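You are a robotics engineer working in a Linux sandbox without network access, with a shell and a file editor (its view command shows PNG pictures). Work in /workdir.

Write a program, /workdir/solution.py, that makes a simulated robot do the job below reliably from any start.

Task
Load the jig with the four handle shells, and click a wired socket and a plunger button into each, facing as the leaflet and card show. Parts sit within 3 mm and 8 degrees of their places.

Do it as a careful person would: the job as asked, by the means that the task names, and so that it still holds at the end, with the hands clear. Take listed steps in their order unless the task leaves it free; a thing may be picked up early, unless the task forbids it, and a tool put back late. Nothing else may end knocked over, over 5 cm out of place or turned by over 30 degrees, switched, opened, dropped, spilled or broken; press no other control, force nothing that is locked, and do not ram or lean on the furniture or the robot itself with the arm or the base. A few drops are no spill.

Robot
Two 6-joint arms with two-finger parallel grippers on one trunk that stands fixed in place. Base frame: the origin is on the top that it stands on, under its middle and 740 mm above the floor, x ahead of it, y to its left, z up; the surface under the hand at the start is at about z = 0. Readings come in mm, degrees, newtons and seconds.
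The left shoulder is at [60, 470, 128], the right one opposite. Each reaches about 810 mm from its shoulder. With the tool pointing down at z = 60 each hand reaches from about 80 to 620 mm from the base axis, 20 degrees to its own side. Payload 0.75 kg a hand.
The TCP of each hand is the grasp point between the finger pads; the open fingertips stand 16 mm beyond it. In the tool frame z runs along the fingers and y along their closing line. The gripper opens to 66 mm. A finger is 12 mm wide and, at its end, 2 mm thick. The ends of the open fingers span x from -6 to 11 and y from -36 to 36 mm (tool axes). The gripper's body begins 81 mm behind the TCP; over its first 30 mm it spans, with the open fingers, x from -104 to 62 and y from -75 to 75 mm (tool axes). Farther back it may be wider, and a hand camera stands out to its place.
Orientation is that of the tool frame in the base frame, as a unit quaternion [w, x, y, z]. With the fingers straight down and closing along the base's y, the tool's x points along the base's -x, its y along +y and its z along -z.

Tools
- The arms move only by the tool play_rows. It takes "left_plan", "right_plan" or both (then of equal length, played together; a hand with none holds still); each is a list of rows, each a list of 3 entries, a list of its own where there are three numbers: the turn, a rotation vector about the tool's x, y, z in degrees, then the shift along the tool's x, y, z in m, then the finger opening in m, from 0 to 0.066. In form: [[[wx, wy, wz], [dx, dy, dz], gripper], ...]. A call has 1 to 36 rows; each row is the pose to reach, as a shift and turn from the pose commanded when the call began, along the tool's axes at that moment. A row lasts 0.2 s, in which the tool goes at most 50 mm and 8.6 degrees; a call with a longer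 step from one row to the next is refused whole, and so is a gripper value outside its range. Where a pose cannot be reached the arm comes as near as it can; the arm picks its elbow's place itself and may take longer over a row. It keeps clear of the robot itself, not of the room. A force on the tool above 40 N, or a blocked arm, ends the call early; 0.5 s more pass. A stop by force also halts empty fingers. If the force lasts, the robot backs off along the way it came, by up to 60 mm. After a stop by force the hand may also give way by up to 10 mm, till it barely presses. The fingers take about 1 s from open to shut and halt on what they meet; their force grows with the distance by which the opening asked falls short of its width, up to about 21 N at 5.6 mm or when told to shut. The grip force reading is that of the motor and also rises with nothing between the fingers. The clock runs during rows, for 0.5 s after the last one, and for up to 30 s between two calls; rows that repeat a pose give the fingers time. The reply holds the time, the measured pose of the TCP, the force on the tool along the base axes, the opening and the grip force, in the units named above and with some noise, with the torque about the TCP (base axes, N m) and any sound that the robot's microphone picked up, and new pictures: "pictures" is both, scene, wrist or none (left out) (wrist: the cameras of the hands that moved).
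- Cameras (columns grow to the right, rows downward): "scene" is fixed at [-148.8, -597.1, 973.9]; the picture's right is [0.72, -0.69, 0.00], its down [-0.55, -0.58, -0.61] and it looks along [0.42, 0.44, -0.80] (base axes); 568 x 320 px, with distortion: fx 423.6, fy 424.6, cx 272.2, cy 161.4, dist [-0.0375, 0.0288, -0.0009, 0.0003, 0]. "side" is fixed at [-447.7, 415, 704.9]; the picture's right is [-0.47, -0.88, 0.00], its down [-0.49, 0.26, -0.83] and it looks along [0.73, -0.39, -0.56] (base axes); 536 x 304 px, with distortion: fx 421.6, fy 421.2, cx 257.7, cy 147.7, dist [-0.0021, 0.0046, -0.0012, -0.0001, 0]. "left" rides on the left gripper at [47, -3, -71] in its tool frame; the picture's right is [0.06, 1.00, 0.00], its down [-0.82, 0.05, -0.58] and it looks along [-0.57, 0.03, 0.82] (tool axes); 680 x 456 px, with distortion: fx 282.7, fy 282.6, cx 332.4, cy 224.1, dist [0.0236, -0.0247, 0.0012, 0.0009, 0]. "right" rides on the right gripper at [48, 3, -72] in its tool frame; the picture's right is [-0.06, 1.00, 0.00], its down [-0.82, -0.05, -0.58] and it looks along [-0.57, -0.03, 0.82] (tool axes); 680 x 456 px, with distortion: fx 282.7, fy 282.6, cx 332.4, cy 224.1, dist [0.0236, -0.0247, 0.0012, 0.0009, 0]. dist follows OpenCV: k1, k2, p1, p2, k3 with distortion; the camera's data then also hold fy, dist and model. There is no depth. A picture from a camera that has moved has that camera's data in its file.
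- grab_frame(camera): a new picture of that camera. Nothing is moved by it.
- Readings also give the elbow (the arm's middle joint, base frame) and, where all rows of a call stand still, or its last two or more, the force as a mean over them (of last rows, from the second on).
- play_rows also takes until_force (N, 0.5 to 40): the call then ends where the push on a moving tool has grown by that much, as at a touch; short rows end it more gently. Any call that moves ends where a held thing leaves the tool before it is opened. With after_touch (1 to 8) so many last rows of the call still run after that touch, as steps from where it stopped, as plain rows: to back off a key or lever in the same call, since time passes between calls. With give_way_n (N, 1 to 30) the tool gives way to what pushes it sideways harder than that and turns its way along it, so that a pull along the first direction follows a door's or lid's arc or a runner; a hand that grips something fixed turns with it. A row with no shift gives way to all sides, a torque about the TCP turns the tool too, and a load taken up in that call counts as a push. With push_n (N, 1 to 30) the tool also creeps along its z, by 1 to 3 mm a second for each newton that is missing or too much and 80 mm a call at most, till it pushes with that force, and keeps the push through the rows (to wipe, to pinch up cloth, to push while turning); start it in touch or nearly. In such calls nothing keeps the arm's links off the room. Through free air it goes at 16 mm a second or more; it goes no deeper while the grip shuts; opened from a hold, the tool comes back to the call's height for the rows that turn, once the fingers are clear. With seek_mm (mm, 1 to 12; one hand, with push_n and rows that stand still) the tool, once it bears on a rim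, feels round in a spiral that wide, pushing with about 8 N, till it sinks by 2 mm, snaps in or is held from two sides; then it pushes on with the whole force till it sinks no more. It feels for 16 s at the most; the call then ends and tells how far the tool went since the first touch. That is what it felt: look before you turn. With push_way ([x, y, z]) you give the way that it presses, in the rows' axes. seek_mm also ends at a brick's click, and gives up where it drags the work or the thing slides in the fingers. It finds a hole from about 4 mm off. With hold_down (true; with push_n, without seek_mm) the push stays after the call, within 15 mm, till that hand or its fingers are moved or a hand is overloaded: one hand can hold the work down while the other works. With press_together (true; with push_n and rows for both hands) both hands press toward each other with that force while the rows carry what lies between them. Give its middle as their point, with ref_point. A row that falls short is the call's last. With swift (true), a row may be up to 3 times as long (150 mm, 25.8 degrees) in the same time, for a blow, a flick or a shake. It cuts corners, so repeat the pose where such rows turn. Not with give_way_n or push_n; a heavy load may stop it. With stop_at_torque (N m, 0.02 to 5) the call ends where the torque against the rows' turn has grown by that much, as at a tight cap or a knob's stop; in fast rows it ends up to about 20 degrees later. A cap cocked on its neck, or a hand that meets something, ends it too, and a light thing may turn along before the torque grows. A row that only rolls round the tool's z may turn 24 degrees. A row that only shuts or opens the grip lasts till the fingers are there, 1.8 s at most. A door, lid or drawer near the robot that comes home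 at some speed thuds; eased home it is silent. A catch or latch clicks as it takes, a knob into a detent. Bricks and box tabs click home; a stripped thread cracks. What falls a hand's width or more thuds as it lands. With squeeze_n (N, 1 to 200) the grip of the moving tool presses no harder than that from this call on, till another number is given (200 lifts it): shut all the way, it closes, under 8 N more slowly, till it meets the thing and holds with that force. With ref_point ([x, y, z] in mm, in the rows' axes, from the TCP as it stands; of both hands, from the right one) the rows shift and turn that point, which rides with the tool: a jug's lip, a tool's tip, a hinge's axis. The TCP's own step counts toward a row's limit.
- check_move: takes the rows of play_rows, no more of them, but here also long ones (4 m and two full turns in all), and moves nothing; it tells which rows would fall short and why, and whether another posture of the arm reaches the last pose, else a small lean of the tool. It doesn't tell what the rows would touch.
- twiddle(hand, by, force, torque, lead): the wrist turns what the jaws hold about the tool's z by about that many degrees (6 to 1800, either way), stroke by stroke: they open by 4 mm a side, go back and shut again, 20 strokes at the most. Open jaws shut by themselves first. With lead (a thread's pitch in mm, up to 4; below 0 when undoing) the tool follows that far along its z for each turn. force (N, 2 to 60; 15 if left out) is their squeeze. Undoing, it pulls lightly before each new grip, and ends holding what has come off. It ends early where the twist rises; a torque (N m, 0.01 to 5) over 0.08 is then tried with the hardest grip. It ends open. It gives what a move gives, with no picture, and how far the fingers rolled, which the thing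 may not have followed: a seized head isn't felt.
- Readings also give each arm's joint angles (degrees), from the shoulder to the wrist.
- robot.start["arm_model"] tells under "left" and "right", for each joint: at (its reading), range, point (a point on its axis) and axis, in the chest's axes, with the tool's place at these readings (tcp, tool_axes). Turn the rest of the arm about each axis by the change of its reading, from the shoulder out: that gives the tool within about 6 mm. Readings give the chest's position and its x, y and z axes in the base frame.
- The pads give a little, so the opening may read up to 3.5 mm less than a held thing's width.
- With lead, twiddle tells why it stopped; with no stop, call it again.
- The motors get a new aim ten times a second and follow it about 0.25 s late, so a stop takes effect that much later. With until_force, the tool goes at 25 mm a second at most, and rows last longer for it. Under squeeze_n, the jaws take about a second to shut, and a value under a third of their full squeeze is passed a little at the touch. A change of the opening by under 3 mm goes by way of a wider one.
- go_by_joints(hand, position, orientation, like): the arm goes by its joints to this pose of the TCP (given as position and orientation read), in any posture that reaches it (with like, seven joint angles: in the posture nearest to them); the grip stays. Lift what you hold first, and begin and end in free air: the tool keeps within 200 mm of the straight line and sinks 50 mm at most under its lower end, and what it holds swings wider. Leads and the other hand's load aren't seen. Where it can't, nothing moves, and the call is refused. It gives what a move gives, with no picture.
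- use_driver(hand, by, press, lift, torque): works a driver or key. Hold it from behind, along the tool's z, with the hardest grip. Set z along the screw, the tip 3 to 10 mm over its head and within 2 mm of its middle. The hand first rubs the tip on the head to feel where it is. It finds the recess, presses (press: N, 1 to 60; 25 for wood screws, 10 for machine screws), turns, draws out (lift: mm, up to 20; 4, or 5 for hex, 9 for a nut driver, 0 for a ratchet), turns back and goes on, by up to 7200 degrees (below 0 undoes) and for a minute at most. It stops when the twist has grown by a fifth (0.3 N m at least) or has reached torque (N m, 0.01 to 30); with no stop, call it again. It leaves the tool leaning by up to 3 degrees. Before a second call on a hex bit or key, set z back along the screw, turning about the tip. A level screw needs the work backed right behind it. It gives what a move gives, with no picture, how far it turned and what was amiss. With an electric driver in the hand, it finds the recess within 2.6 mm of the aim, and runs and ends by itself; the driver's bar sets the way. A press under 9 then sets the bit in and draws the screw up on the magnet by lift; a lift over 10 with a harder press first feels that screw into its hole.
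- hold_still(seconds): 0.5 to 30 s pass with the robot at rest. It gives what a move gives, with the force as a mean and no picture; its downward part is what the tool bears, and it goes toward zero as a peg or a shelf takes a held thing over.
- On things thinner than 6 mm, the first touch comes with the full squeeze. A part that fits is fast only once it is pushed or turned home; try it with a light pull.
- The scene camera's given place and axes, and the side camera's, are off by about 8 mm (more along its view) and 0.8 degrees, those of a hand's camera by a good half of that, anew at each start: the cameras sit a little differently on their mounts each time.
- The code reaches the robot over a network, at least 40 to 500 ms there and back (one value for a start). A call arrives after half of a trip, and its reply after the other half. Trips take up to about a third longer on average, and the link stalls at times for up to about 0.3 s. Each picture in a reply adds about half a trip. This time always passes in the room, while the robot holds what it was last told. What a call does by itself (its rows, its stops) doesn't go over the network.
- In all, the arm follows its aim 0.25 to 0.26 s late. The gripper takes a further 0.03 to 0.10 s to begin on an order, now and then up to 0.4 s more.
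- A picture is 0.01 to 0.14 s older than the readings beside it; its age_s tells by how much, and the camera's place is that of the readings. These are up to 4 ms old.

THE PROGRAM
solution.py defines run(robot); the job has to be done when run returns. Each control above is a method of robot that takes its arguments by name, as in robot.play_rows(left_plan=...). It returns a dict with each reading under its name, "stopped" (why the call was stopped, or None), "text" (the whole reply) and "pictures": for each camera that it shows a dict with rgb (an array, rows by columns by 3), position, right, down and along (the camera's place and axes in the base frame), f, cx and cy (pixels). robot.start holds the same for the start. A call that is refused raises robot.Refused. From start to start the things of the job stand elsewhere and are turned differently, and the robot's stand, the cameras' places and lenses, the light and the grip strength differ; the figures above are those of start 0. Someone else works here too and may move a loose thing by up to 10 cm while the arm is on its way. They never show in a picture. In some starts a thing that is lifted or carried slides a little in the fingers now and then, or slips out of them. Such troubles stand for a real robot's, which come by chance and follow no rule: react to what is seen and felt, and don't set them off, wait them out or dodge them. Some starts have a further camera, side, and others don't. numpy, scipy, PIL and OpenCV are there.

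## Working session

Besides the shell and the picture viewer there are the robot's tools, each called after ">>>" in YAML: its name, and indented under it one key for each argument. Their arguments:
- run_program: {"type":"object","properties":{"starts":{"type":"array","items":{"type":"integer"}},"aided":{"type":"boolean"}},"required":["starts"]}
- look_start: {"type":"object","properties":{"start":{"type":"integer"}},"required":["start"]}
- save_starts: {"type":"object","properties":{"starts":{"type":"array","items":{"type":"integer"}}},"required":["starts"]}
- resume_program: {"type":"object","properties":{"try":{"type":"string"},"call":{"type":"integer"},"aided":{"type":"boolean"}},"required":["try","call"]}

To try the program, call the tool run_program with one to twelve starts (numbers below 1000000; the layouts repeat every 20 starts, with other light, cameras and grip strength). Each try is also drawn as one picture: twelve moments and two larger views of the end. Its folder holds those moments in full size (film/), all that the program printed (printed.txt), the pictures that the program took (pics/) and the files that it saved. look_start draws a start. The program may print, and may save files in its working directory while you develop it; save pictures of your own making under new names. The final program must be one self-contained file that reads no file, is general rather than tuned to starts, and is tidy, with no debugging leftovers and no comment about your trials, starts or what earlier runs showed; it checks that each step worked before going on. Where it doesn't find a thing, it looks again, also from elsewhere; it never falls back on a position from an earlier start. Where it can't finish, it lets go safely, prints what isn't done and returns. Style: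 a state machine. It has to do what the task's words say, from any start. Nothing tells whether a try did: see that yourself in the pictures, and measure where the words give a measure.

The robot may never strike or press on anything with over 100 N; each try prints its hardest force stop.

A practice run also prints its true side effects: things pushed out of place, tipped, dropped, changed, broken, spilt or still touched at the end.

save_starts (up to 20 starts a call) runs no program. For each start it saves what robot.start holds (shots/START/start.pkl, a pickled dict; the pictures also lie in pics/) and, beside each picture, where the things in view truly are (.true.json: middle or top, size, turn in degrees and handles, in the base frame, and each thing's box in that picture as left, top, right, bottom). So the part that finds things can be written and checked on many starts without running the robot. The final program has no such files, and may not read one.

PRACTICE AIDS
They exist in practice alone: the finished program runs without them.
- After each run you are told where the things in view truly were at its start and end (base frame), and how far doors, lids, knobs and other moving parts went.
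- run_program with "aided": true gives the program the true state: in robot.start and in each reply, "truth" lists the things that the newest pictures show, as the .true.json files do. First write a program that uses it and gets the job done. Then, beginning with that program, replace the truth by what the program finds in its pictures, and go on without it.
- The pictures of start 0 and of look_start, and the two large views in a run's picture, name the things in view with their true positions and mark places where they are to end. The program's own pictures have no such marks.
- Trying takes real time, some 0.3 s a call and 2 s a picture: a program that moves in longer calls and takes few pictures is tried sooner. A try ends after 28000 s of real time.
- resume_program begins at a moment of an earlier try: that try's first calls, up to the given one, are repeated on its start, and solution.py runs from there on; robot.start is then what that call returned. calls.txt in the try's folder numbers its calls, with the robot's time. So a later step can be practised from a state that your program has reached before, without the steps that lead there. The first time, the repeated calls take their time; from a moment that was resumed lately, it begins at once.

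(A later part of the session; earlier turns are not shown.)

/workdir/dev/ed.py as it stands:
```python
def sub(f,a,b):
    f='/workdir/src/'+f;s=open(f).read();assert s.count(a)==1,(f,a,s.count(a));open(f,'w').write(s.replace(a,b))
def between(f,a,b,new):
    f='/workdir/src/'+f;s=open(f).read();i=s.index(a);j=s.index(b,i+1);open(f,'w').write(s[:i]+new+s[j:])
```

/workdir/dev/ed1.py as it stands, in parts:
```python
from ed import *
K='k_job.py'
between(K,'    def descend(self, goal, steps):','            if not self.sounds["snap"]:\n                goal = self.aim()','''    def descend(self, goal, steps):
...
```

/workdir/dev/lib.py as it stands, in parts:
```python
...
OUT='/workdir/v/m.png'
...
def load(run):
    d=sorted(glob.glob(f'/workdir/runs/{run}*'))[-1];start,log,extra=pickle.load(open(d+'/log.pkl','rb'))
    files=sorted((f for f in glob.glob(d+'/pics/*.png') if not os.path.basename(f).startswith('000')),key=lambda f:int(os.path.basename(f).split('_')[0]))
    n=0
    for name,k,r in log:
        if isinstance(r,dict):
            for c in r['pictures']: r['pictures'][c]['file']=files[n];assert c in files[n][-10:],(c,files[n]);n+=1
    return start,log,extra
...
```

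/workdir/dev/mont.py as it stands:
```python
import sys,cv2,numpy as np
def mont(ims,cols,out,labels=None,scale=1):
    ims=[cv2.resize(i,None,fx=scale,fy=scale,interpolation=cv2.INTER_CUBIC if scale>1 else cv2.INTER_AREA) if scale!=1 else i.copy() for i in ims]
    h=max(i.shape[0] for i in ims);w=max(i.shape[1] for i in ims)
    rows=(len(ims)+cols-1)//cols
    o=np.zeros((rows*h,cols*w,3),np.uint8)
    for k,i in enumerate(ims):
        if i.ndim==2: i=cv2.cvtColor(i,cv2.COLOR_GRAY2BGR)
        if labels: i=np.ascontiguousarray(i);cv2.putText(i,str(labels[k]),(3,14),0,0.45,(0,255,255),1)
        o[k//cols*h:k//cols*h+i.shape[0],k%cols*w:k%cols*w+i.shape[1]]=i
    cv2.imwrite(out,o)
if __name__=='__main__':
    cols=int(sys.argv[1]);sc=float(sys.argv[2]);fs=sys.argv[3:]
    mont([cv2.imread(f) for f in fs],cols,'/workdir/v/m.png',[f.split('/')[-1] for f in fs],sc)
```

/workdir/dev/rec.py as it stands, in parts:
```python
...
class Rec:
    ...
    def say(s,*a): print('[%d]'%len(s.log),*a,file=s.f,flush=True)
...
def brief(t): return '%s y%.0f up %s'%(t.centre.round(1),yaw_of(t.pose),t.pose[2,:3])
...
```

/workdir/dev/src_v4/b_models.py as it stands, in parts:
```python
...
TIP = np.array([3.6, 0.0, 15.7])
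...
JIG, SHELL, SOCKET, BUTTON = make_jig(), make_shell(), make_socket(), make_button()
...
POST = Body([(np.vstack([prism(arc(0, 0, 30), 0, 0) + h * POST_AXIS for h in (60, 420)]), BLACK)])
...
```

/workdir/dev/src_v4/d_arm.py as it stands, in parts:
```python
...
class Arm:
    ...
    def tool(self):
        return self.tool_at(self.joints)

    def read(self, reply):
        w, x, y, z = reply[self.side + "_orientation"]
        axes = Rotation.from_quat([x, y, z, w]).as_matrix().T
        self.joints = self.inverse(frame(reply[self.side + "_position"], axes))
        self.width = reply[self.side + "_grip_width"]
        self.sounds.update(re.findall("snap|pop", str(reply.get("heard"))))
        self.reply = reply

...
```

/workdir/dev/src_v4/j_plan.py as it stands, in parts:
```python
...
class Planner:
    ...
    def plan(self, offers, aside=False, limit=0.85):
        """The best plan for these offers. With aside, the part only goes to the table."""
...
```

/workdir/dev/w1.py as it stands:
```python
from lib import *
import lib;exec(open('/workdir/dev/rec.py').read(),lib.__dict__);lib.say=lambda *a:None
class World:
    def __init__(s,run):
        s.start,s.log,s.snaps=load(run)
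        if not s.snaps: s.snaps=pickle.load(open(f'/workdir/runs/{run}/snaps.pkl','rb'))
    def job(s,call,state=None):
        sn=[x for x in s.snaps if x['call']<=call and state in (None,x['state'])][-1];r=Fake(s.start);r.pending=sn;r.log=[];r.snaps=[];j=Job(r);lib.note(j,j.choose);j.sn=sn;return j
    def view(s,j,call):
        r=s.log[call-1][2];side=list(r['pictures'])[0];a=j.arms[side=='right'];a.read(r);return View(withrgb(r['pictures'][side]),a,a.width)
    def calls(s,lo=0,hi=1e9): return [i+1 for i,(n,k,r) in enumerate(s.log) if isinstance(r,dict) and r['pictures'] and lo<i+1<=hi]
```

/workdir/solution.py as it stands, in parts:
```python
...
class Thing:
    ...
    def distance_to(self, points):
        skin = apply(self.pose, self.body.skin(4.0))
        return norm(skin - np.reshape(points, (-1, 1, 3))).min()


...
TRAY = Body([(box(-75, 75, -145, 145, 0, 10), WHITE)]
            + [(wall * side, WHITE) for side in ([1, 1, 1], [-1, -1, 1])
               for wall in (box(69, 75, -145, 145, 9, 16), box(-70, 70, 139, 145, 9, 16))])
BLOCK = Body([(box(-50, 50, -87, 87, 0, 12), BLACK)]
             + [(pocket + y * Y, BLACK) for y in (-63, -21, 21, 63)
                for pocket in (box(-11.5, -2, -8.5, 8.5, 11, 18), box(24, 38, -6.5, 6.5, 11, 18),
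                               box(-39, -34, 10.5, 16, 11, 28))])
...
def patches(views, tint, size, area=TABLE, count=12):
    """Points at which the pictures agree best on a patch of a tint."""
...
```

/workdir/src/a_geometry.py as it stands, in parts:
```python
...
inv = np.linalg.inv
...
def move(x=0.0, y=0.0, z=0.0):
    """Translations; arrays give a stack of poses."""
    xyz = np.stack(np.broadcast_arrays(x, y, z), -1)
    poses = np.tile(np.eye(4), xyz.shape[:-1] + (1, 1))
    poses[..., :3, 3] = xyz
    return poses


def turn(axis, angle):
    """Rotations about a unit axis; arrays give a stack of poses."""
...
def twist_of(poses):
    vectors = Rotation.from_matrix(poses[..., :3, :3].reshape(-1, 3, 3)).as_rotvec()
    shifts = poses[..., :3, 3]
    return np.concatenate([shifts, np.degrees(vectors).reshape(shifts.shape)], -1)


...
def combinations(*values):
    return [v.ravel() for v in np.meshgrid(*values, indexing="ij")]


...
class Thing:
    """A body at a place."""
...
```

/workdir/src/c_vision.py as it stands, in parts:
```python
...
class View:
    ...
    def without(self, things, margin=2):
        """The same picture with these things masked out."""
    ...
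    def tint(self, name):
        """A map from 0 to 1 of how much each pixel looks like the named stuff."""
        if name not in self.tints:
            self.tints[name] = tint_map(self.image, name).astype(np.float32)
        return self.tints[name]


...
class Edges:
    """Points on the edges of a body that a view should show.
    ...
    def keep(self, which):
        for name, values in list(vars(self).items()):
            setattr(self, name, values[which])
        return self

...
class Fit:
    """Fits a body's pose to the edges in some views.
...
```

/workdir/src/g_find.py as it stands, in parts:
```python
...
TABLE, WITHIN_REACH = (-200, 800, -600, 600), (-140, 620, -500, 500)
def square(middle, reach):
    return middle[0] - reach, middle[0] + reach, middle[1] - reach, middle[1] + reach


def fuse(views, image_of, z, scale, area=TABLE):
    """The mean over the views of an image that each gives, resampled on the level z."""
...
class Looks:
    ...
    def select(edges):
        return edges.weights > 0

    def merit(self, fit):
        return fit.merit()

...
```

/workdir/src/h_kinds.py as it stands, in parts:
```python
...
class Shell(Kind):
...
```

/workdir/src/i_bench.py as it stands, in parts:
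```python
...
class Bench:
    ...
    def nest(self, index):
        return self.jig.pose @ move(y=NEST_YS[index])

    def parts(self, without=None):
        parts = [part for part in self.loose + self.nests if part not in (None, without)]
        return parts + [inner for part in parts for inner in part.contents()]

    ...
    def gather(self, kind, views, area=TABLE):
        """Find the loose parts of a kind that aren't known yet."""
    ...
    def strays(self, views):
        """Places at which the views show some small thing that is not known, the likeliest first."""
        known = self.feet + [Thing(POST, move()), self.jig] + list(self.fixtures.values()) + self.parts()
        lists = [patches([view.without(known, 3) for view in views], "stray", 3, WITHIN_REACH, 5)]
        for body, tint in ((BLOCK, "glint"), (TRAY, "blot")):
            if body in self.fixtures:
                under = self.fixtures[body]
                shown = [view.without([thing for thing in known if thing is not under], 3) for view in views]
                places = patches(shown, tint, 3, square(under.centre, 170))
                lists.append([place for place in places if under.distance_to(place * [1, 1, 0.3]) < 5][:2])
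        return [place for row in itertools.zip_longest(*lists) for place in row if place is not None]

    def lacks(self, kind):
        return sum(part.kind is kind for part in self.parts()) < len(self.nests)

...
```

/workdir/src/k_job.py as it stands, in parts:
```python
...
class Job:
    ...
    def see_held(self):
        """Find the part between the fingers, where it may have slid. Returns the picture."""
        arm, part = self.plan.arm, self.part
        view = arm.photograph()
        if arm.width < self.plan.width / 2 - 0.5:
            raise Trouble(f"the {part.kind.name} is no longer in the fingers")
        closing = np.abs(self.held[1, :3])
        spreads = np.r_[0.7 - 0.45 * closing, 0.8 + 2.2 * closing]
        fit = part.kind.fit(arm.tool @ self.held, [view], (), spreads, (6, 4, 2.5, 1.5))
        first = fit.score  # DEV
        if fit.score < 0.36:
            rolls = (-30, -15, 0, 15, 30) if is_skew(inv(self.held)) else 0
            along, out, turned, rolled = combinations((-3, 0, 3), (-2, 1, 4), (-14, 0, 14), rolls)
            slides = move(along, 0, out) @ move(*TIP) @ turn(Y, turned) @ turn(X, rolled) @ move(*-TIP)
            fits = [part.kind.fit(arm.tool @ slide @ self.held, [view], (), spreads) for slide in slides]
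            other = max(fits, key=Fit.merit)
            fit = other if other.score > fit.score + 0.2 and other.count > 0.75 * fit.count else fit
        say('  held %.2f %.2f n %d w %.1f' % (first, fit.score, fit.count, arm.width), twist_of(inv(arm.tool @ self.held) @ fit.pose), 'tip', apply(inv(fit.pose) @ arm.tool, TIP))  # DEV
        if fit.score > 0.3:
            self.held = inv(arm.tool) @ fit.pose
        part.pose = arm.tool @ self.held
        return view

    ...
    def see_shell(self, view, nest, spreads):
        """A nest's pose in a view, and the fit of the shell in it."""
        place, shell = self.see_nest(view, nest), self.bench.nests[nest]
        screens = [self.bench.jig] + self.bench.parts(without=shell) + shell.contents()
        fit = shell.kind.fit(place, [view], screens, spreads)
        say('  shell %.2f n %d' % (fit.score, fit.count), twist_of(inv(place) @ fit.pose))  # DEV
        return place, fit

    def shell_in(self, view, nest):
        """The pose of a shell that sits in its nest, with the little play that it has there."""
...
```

```bash
cd /workdir/dev; head -14 ../runs/033_start86/dev.txt | cut -c1-190; cat > r6.py <<'E'
from w1 import *
w=World('032_start93');out=[]
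for c in (452,717,766,769):
    j=w.job(c);v=w.view(j,c);im=v.rgb[:,:,::-1].copy();im=cv2.resize(im,None,fx=2,fy=2,interpolation=cv2.INTER_CUBIC)
    n=j.plan.nest;e=Edges(SHELL,j.bench.nest(n),v,[j.bench.jig],5.0);e.keep(Shell.select(e))
    for p in e.pixels: cv2.circle(im,tuple(((p+0.25)*2).round().astype(int)),1,(0,255,255),-1)
    out.append(im[100:700,330:1030])
mont(out,2,OUT)
E
python r6.py
```

```text
[94] == pick wired socket 3 None
[94]   plan right cost 9.7 w 10.9/20.4 tip [0.  1.4 4.6] back [0.5  0.61 0.61] camx [-0.  -0.7  0.7] slant 11/20 -> nest None [  98.2 -103.     4.9] y-155 up [0.46 0.34 0.82] ease 120.51
[102]   hover 0.59 n 234 [ 0.37  0.69 -0.5 ] [ 0.26 -0.89  0.27]
[108]   grasp miss [ 0.25 -0.12  0.47] width 4.5
[111]   held 0.09 0.09 n 170 w 4.3 [-0.09  0.46  0.08 -2.07 -0.33 -0.61] tip [-0.12  0.33  4.45]
[111] == carry wired socket 3 right
[113] == set_down wired socket 3 right
[114]   held 0.05 0.05 n 187 w 4.3 [ 0.01 -0.17  0.05 -0.13 -0.01 -0.41] tip [-0.26  1.11  4.47]
[119]   down [ 0.71 -0.32  0.3 ]
[121] == choose wired socket 3 right
[121] == look handle shell 0 None
[130]   look [ 69.3 102.8  14.5] y-178 up [ 0. -0.  1.] score 0.76 n 456 moved [-0.08 -0.62  0.86 -2.49  0.09  0.03]
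[130] == pick handle shell 0 None
[130]   plan right cost 1.5 w 44.1/53.6 tip [-4.9  0.  15.5] back [ 0.13 -0.    0.99] camx [ 1.   0.  -0.1] slant 7/8 -> nest 0 [ 222.3 -152.2   23.5] y0 up [0. 0. 1.] ease 101.60
```

View /workdir/v/m.png

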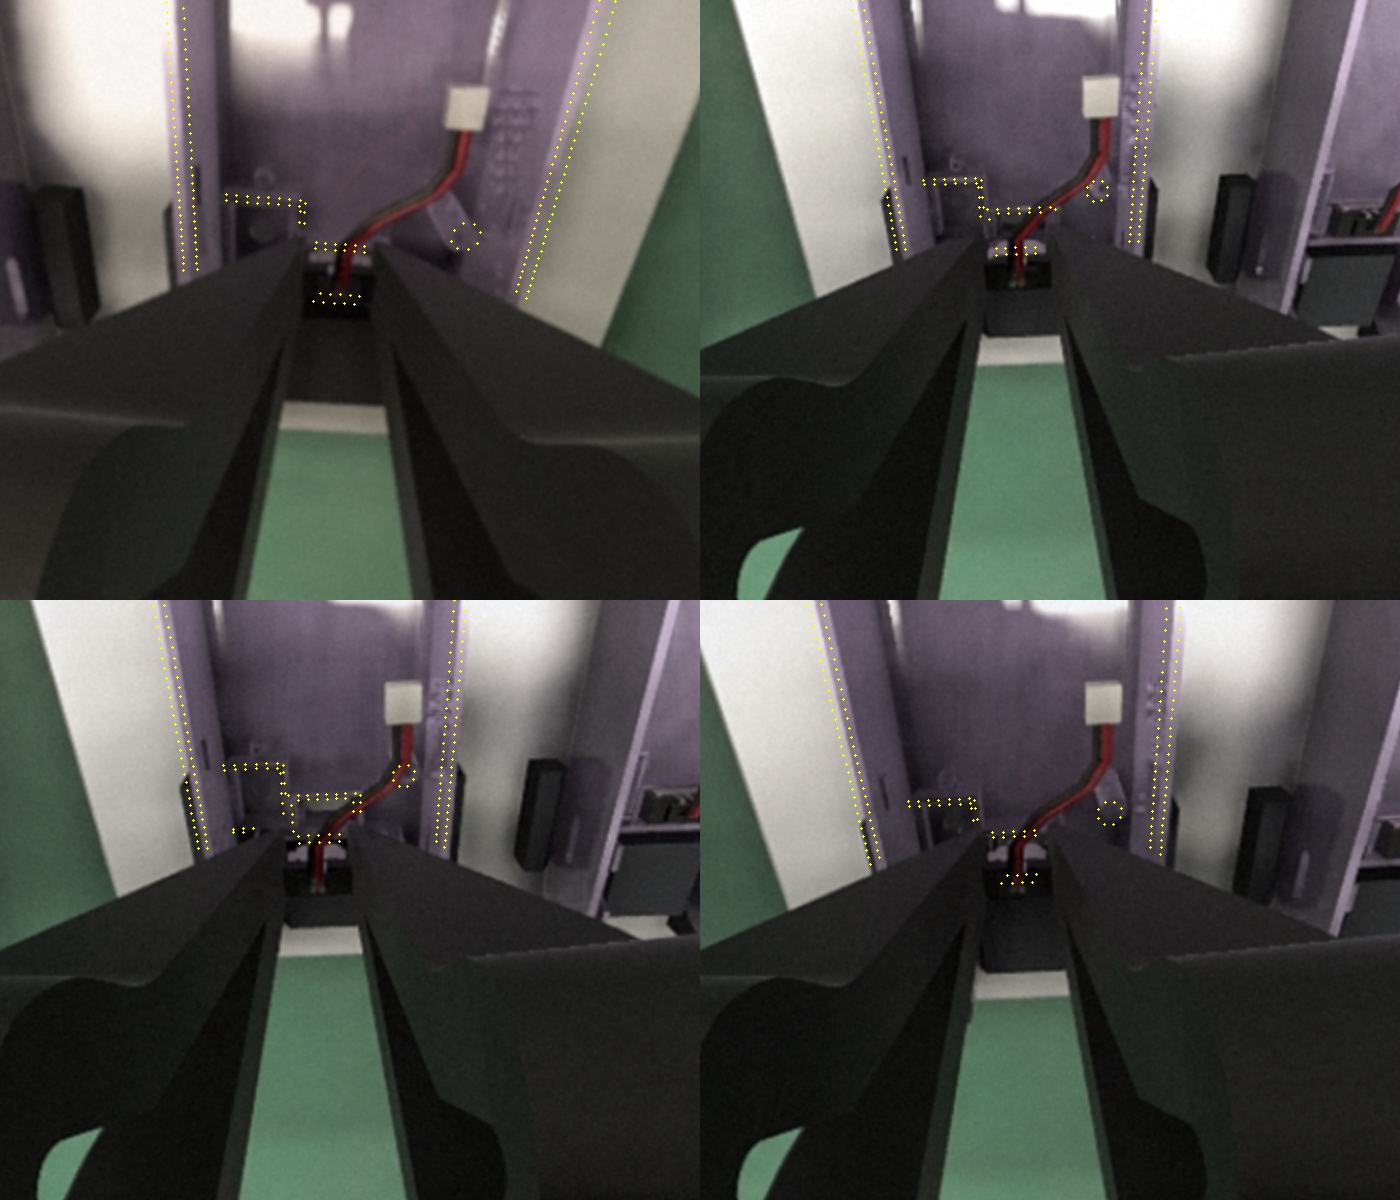

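```bash
cd /workdir/dev; cat > e1.py <<'E'
from ed import *
sub('k_job.py','''        fit = shell.kind.fit(place, [view], screens, spreads)
        say('  shell''','''        fit = shell.kind.fit(place, [view], screens, spreads)
        if fit.score < 0.45:
            starts = place @ move(*combinations((-0.7, 0.7), (-1.2, 0, 1.2)))
            fit = max([fit] + [shell.kind.fit(start, [view], screens, spreads) for start in starts], key=Fit.merit)
        say('  shell''')
E
python e1.py; cd ..; ./build.sh dev; cd dev; cat > r6.py <<'E'
from w1 import *
w=World('032_start93')
for c in (452,717,766,769):
    j=w.job(c);v=w.view(j,c);p,f=j.see_shell(v,j.plan.nest,(0.2, 0.2, 0.05, 0.05, 0.05, 0.2));print(f.score,twist_of(inv(p)@f.pose))
w=World('033_start86');j=w.job(111,'carry');v=w.view(j,111);arm=j.plan.arm;print(j.held)
best=[]
for along,out,turned,rolled in zip(*combinations((-3,0,3),(-2,1,4),np.arange(-56,57,14),(-30,30))):
    s=move(along, 0, out) @ move(*TIP) @ turn(Y, turned) @ turn(X, rolled) @ move(*-TIP)
    f=j.part.kind.fit(arm.tool@s@j.held,[v],(),(1.5,1.5,1.5,5,5,5));best.append((f.merit(),f.score,along,out,turned,rolled,f))
best.sort(key=lambda b:-b[0])
for b in best[:5]: print(np.array(b[:6]),twist_of(inv(move(*TIP))@inv(arm.tool)@b[6].pose@inv(j.held)@move(*TIP)),(inv(arm.tool)@b[6].pose)[1,:3])
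im=cv2.resize(v.rgb[:,:,::-1],None,fx=2,fy=2,interpolation=cv2.INTER_CUBIC)
for pose,col in ((arm.tool@j.held,(0,255,255)),(best[0][6].pose,(255,255,0))):
  for p in Edges(SOCKET,pose,v).pixels: cv2.circle(im,tuple(((p+0.25)*2).round().astype(int)),1,col,-1)
cv2.imwrite(OUT,im[100:700,330:1030])
E
python r6.py
```

```text
2452 solution.py
0.5790676204420035 [-0.68 -0.88 -0.05 -0.01 -0.   -0.09]
0.6886397879769988 [-0.46  0.91  0.05  0.01  0.    0.02]
0.597932542755498 [-0.29  0.74  0.01 -0.02  0.   -0.04]
0.72962210048146 [-0.61  0.84 -0.    0.01 -0.    0.04]Traceback (most recent call last):
  File "/workdir/dev/r6.py", line 5, in <module>
    w=World('033_start86');j=w.job(111,'carry');v=w.view(j,111);arm=j.plan.arm;print(j.held)
  File "/workdir/dev/w1.py", line 5, in __init__
    s.start,s.log,s.snaps=load(run)
                          ~~~~^^^^^
  File "/workdir/dev/lib.py", line 25, in load
    for c in r['pictures']: r['pictures'][c]['file']=files[n];assert c in files[n][-10:],(c,files[n]);n+=1
                                                                     ^^^^^^^^^^^^^^^^^^^
AssertionError: ('left', '/workdir/runs/033_start86/pics/116_right.png')
```

View /workdir/v/m.png

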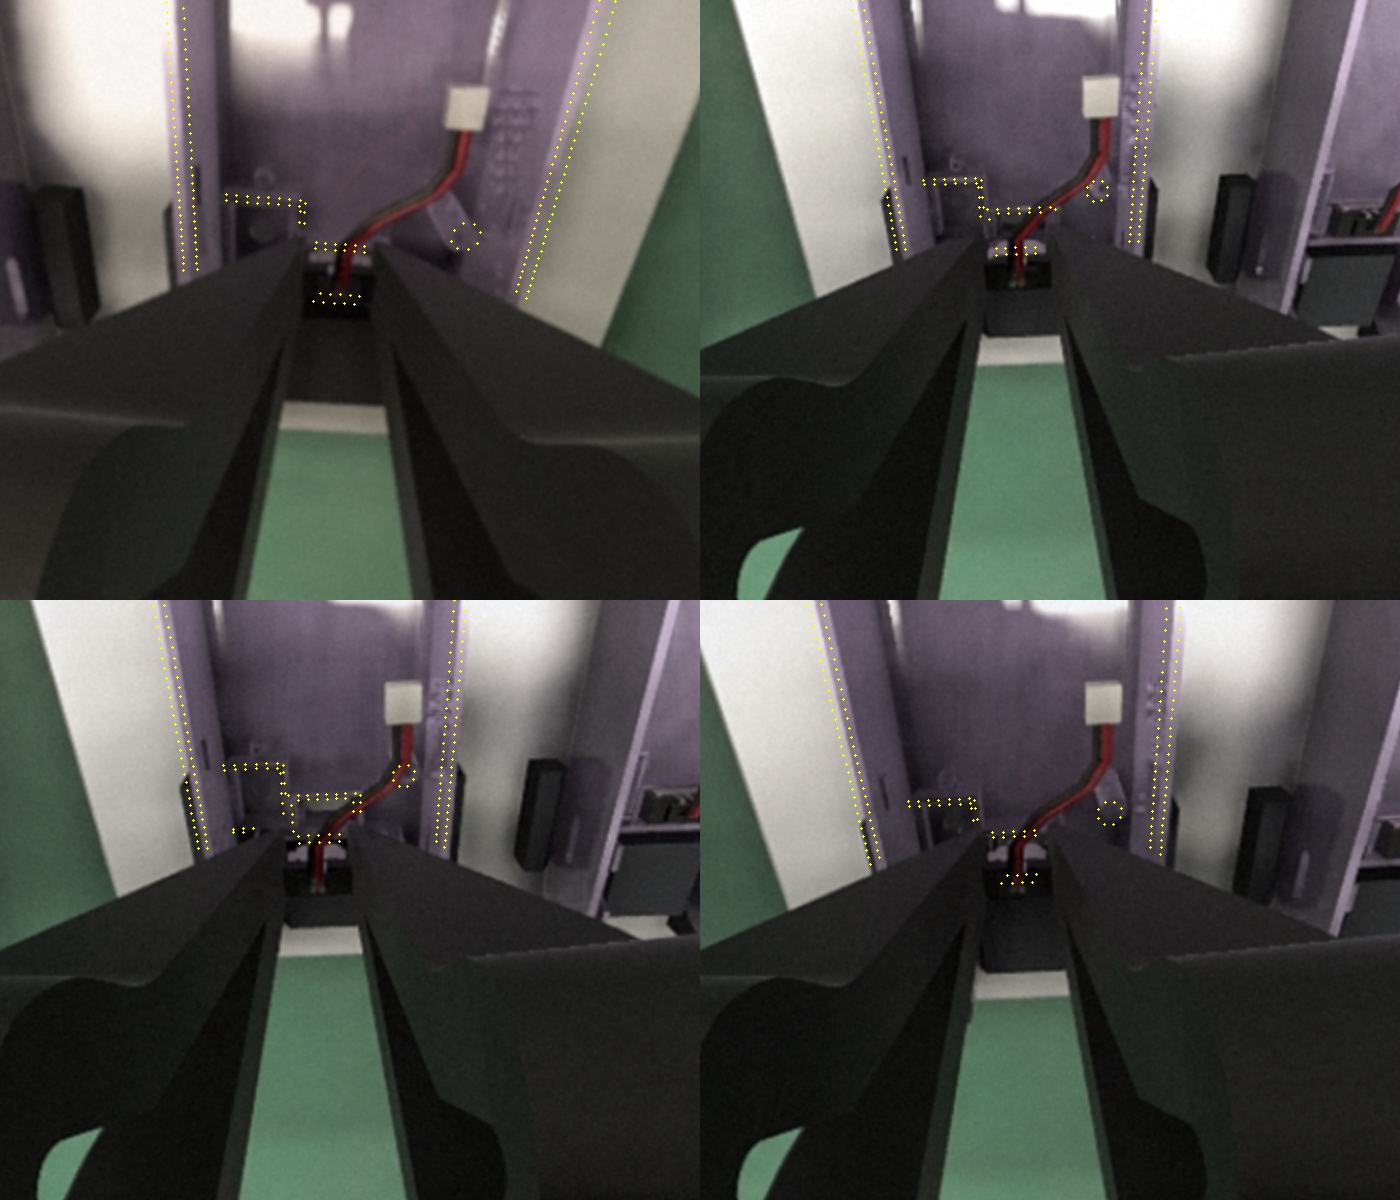

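```bash
cd /workdir/dev; sed -n 18,32p lib.py; ls ../runs/033_start86/pics | head -12
```

```text
    return im
def load(run):
    d=sorted(glob.glob(f'/workdir/runs/{run}*'))[-1];start,log,extra=pickle.load(open(d+'/log.pkl','rb'))
    files=sorted((f for f in glob.glob(d+'/pics/*.png') if not os.path.basename(f).startswith('000')),key=lambda f:int(os.path.basename(f).split('_')[0]))
    n=0
    for name,k,r in log:
        if isinstance(r,dict):
            for c in r['pictures']: r['pictures'][c]['file']=files[n];assert c in files[n][-10:],(c,files[n]);n+=1
    return start,log,extra
def withrgb(p): return {**p,'rgb':cv2.imread(p['file'])[:,:,::-1].copy()}
def restored(run):
    start,values=pickle.load(open('/workdir/dev/st7.pkl','rb'));arms=[Arm(Fake(start),s) for s in ('left','right')];rig=Rig(arms)
    for a,own in zip(arms,values[3:].reshape(2,15)): a.errors,a.base=own[:6].copy(),move(*own[12:]);a.mount=a.told_mount@nudge(own[6:12])
    rig.jig=move(*values[:2],10)@turn(Z,values[2])
    d=sorted(glob.glob(f'/workdir/runs/{run}*'))[-1];s,log,tags=pickle.load(open(d+'/log.pkl','rb'))
116_right.json
116_right.png
125_right.json
125_right.png
135_right.json
135_right.png
139_right.json
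139_right.png
154_right.json
154_right.png
157_right.json
157_right.png
```

```bash
cd /workdir/dev; python - <<'E'
s=open('lib.py').read()
s=s.replace("""    n=0
    for name,k,r in log:""","""    n=len(files)-sum(len(r['pictures']) for _,_,r in log if isinstance(r,dict));n=min(n,0)
    for name,k,r in log:""").replace("r['pictures'][c]['file']=files[n];assert c in files[n][-10:],(c,files[n]);n+=1","r['pictures'][c]['file']=files[max(n,0)];assert n<0 or c in files[n][-10:],(c,files[n]);n+=1")
open('lib.py','w').write(s)
E
sed -i '2,4d' r6.py; python r6.py
```

```text
[[-0.   -0.71  0.71  1.08]
 [-0.87  0.35  0.35 -2.14]
 [-0.5  -0.61 -0.61 18.93]
 [ 0.    0.    0.    1.  ]]
[ 18.95   0.57   0.     1.     0.   -30.  ] [ -1.02   0.35  -0.08 -30.59  -7.9   -0.74] [-1.   -0.02  0.01]
[ 11.54   0.49   0.    -2.     0.   -30.  ] [ -0.53   0.36  -1.07 -29.48  -5.13  -1.09] [-1.    0.    0.01]
[  9.49   0.46  -3.     1.   -14.   -30.  ] [ -2.41   0.35   2.01 -30.75 -10.02  -2.57] [-1.   -0.01 -0.01]
[  9.14   0.63   0.     4.    28.   -30.  ] [ -0.91   0.31   4.72 -30.36  22.31   7.89] [-1.   -0.03  0.01]
[  6.73   0.56   3.    -2.    28.   -30.  ] [  1.94   0.02  -2.42 -30.41  22.48   7.99] [-1.   -0.04  0.01]
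```

View /workdir/v/m.png

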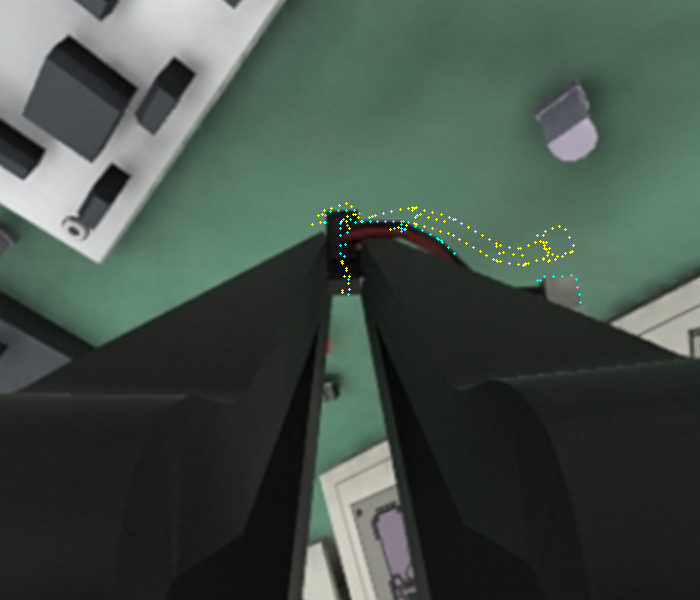

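```bash
cd /workdir/dev; cat > e1.py <<'E'
from ed import *
sub('k_job.py','''            fit = other if other.score > fit.score + 0.2 and other.count > 0.75 * fit.count else fit
''','''            if other.score > fit.score + 0.2 and (other.count > 0.75 * fit.count or other.merit() > 12):
                fit = other
''')
E
python e1.py; cd ..; ./build.sh dev; cd dev; cat > r6.py <<'E'
from w1 import *
import json
print([(t['centre'],t['yaw']) for t in json.load(open(glob.glob('/workdir/shots/7/pics/*scene*.true.json')[0]))['things'] if 'card' in t['name']])
for run in ('032_start98','032_start84'):
    w=World(run);call=w.snaps[0]['call'];j=w.job(call);views=[w.view(j,c) for c in w.calls(0,call)];print(np.round(j.bench.strays(views)).tolist())
    if run[-2:]=='98':
        j.bench.gather(j.kinds[1],[w.view(j,c) for c in (71,78)],square([235,-158],60));print([lib.brief(p) for p in j.bench.loose[-1:]])
E
python r6.py; grep -m2 'fixture' ../runs/032_start87/dev.txt
```

```text
2453 solution.py
[]
[[463.0, -349.0, 15.0], [385.0, 225.0, 39.0], [436.0, -133.0, 3.0], [331.0, 360.0, 15.0], [162.0, -122.0, 15.0], [434.0, 24.0, 3.0], [245.0, -158.0, 9.0]]
['[ 221.9 -164.4    5.4] y160 up [-0.27 -0.96  0.06]']
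[[414.0, -257.0, 3.0], [403.0, -269.0, 33.0], [305.0, 200.0, 27.0], [438.0, -41.0, 3.0], [338.0, 193.0, 27.0], [348.0, 267.0, 39.0], [319.0, 283.0, 33.0], [319.0, 265.0, 39.0]]
[85]   fixture [582.3  -53.85 132.65] -86
[85]   fixture [ 522.85 -437.19  132.56] -117
```

```bash
cd /workdir/dev; grep '^\[85\]   part\|^\[145\]   part' ../runs/032_start98/dev.txt | cut -c1-100; cat > r6.py <<'E'
from w1 import *
w=World('032_start98');call=w.snaps[0]['call'];j=w.job(call);views=[w.view(j,c) for c in w.calls(0,call)];b=j.bench
known = b.feet + [Thing(POST, move()), b.jig] + list(b.fixtures.values()) + b.parts()
V=[v.without(known,3) for v in views]
ch=fuse(V,lambda v:v.tint('stray'),9,1.5,WITHIN_REACH);cv2.imwrite(OUT,np.clip(ch*500,0,255))
E
python r6.py
```

```text
[85]   part handle shell [ 99.  258.8  15.1] y-117 up [-0.01  0.01  1.  ]
[85]   part handle shell [573.8 310.1  14.2] y-58 up [0.01 0.01 1.  ]
[85]   part handle shell [392.5 147.9  21.5] y139 up [0.1  0.11 0.99]
[85]   part handle shell [385.1 278.   23.6] y-88 up [-0.01 -0.03  1.  ]
[85]   part wired socket [289.7  39.2  11.3] y110 up [0.49 0.   0.87]
[85]   part wired socket [187.8   8.1   1.3] y168 up [0.49 0.01 0.87]
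[85]   part wired socket [451.3  18.6   1.4] y-177 up [0.48 0.01 0.88]
[85]   part plunger button [ 462.6 -349.7    9.5] y-94 up [-0. -0.  1.]
[85]   part plunger button [ 435.9 -135.     9.4] y-7 up [ 0.   -0.02  1.  ]
[85]   part plunger button [ 163.1 -119.9    9.5] y62 up [-0.11  0.05  0.99]
[85]   part plunger button [280.7 -96.9  13.8] y-107 up [-0.91 -0.42 -0.02]
[145]   part handle shell [ 99.5 262.1  13.8] y-117 up [-0.01 -0.    1.  ]
[145]   part handle shell [392.7 147.9  21.5] y140 up [0.12 0.09 0.99]
[145]   part handle shell [574.2 309.9  14.6] y-59 up [0.02 0.   1.  ]
[145]   part handle shell [385.3 278.2  23.2] y-88 up [-0.   -0.01  1.  ]
[145]   part wired socket [290.   39.2  12.1] y111 up [ 0.46 -0.02  0.89]
[145]   part wired socket [188.2   8.2   1.9] y168 up [0.48 0.02 0.88]
[145]   part wired socket [450.9  19.    2.4] y-176 up [ 0.48 -0.02  0.88]
[145]   part plunger button [ 462.4 -349.2    9.7] y-90 up [-0.04 -0.01  1.  ]
[145]   part plunger button [ 163.9 -119.1   10. ] y66 up [ 0.01 -0.01  1.  ]
[145]   part plunger button [280.4 -96.4  14.3] y78 up [ 0.93 -0.37 -0.02]
[145]   part plunger button [ 436.1 -135.4    9.6] y-13 up [ 0.05 -0.08  1.  ][ WARN:0@1.531] global loadsave.cpp:1063 imwrite_ Unsupported depth image for selected encoder is fallbacked to CV_8U.
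```

```bash
cd /workdir/dev; cat > e1.py <<'E'
from ed import *
between('i_bench.py','        lists = [patches(','    def lacks','''        lists = [patches([view.without(known, 3) for view in views], "stray", 3, WITHIN_REACH)]
        for body, tint in ((BLOCK, "glint"), (TRAY, "blot")):
            if body in self.fixtures:
                under = self.fixtures[body]
                shown = [view.without([thing for thing in known if thing is not under], 3) for view in views]
                places = patches(shown, tint, 3, square(under.centre, 170))
                lists.append([place for place in places if under.distance_to(place * [1, 1, 0.3]) < 5])
        lists = [[place for place in places if all(part.distance_to(place) > 9 for part in self.parts())][:most]
                 for places, most in zip(lists, (4, 2, 1))]
        return [place for row in itertools.zip_longest(*lists) for place in row if place is not None]

''')
E
python e1.py; cd ..; ./build.sh dev; cd dev; cat > r6.py <<'E'
from w1 import *
for run in ('032_start98','032_start84'):
    w=World(run);call=w.snaps[0]['call'];j=w.job(call);views=[w.view(j,c) for c in w.calls(0,call)];print(np.round(j.bench.strays(views)).tolist())
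E
python r6.py; tail -2 ../solution.py | cut -c1-80
```

```text
2455 solution.py
[[245.0, -158.0, 9.0], [385.0, 225.0, 39.0], [209.0, -156.0, 9.0], [168.0, 506.0, 39.0], [-32.0, 386.0, 39.0]]
[[414.0, -257.0, 3.0], [403.0, -269.0, 33.0], [305.0, 200.0, 27.0], [348.0, 267.0, 39.0], [319.0, 283.0, 33.0], [319.0, 265.0, 39.0]]
          plan=j.plan and (j.plan[0],j.arms.index(j.plan[1]),*j.plan[2:]),parked
    return state
```

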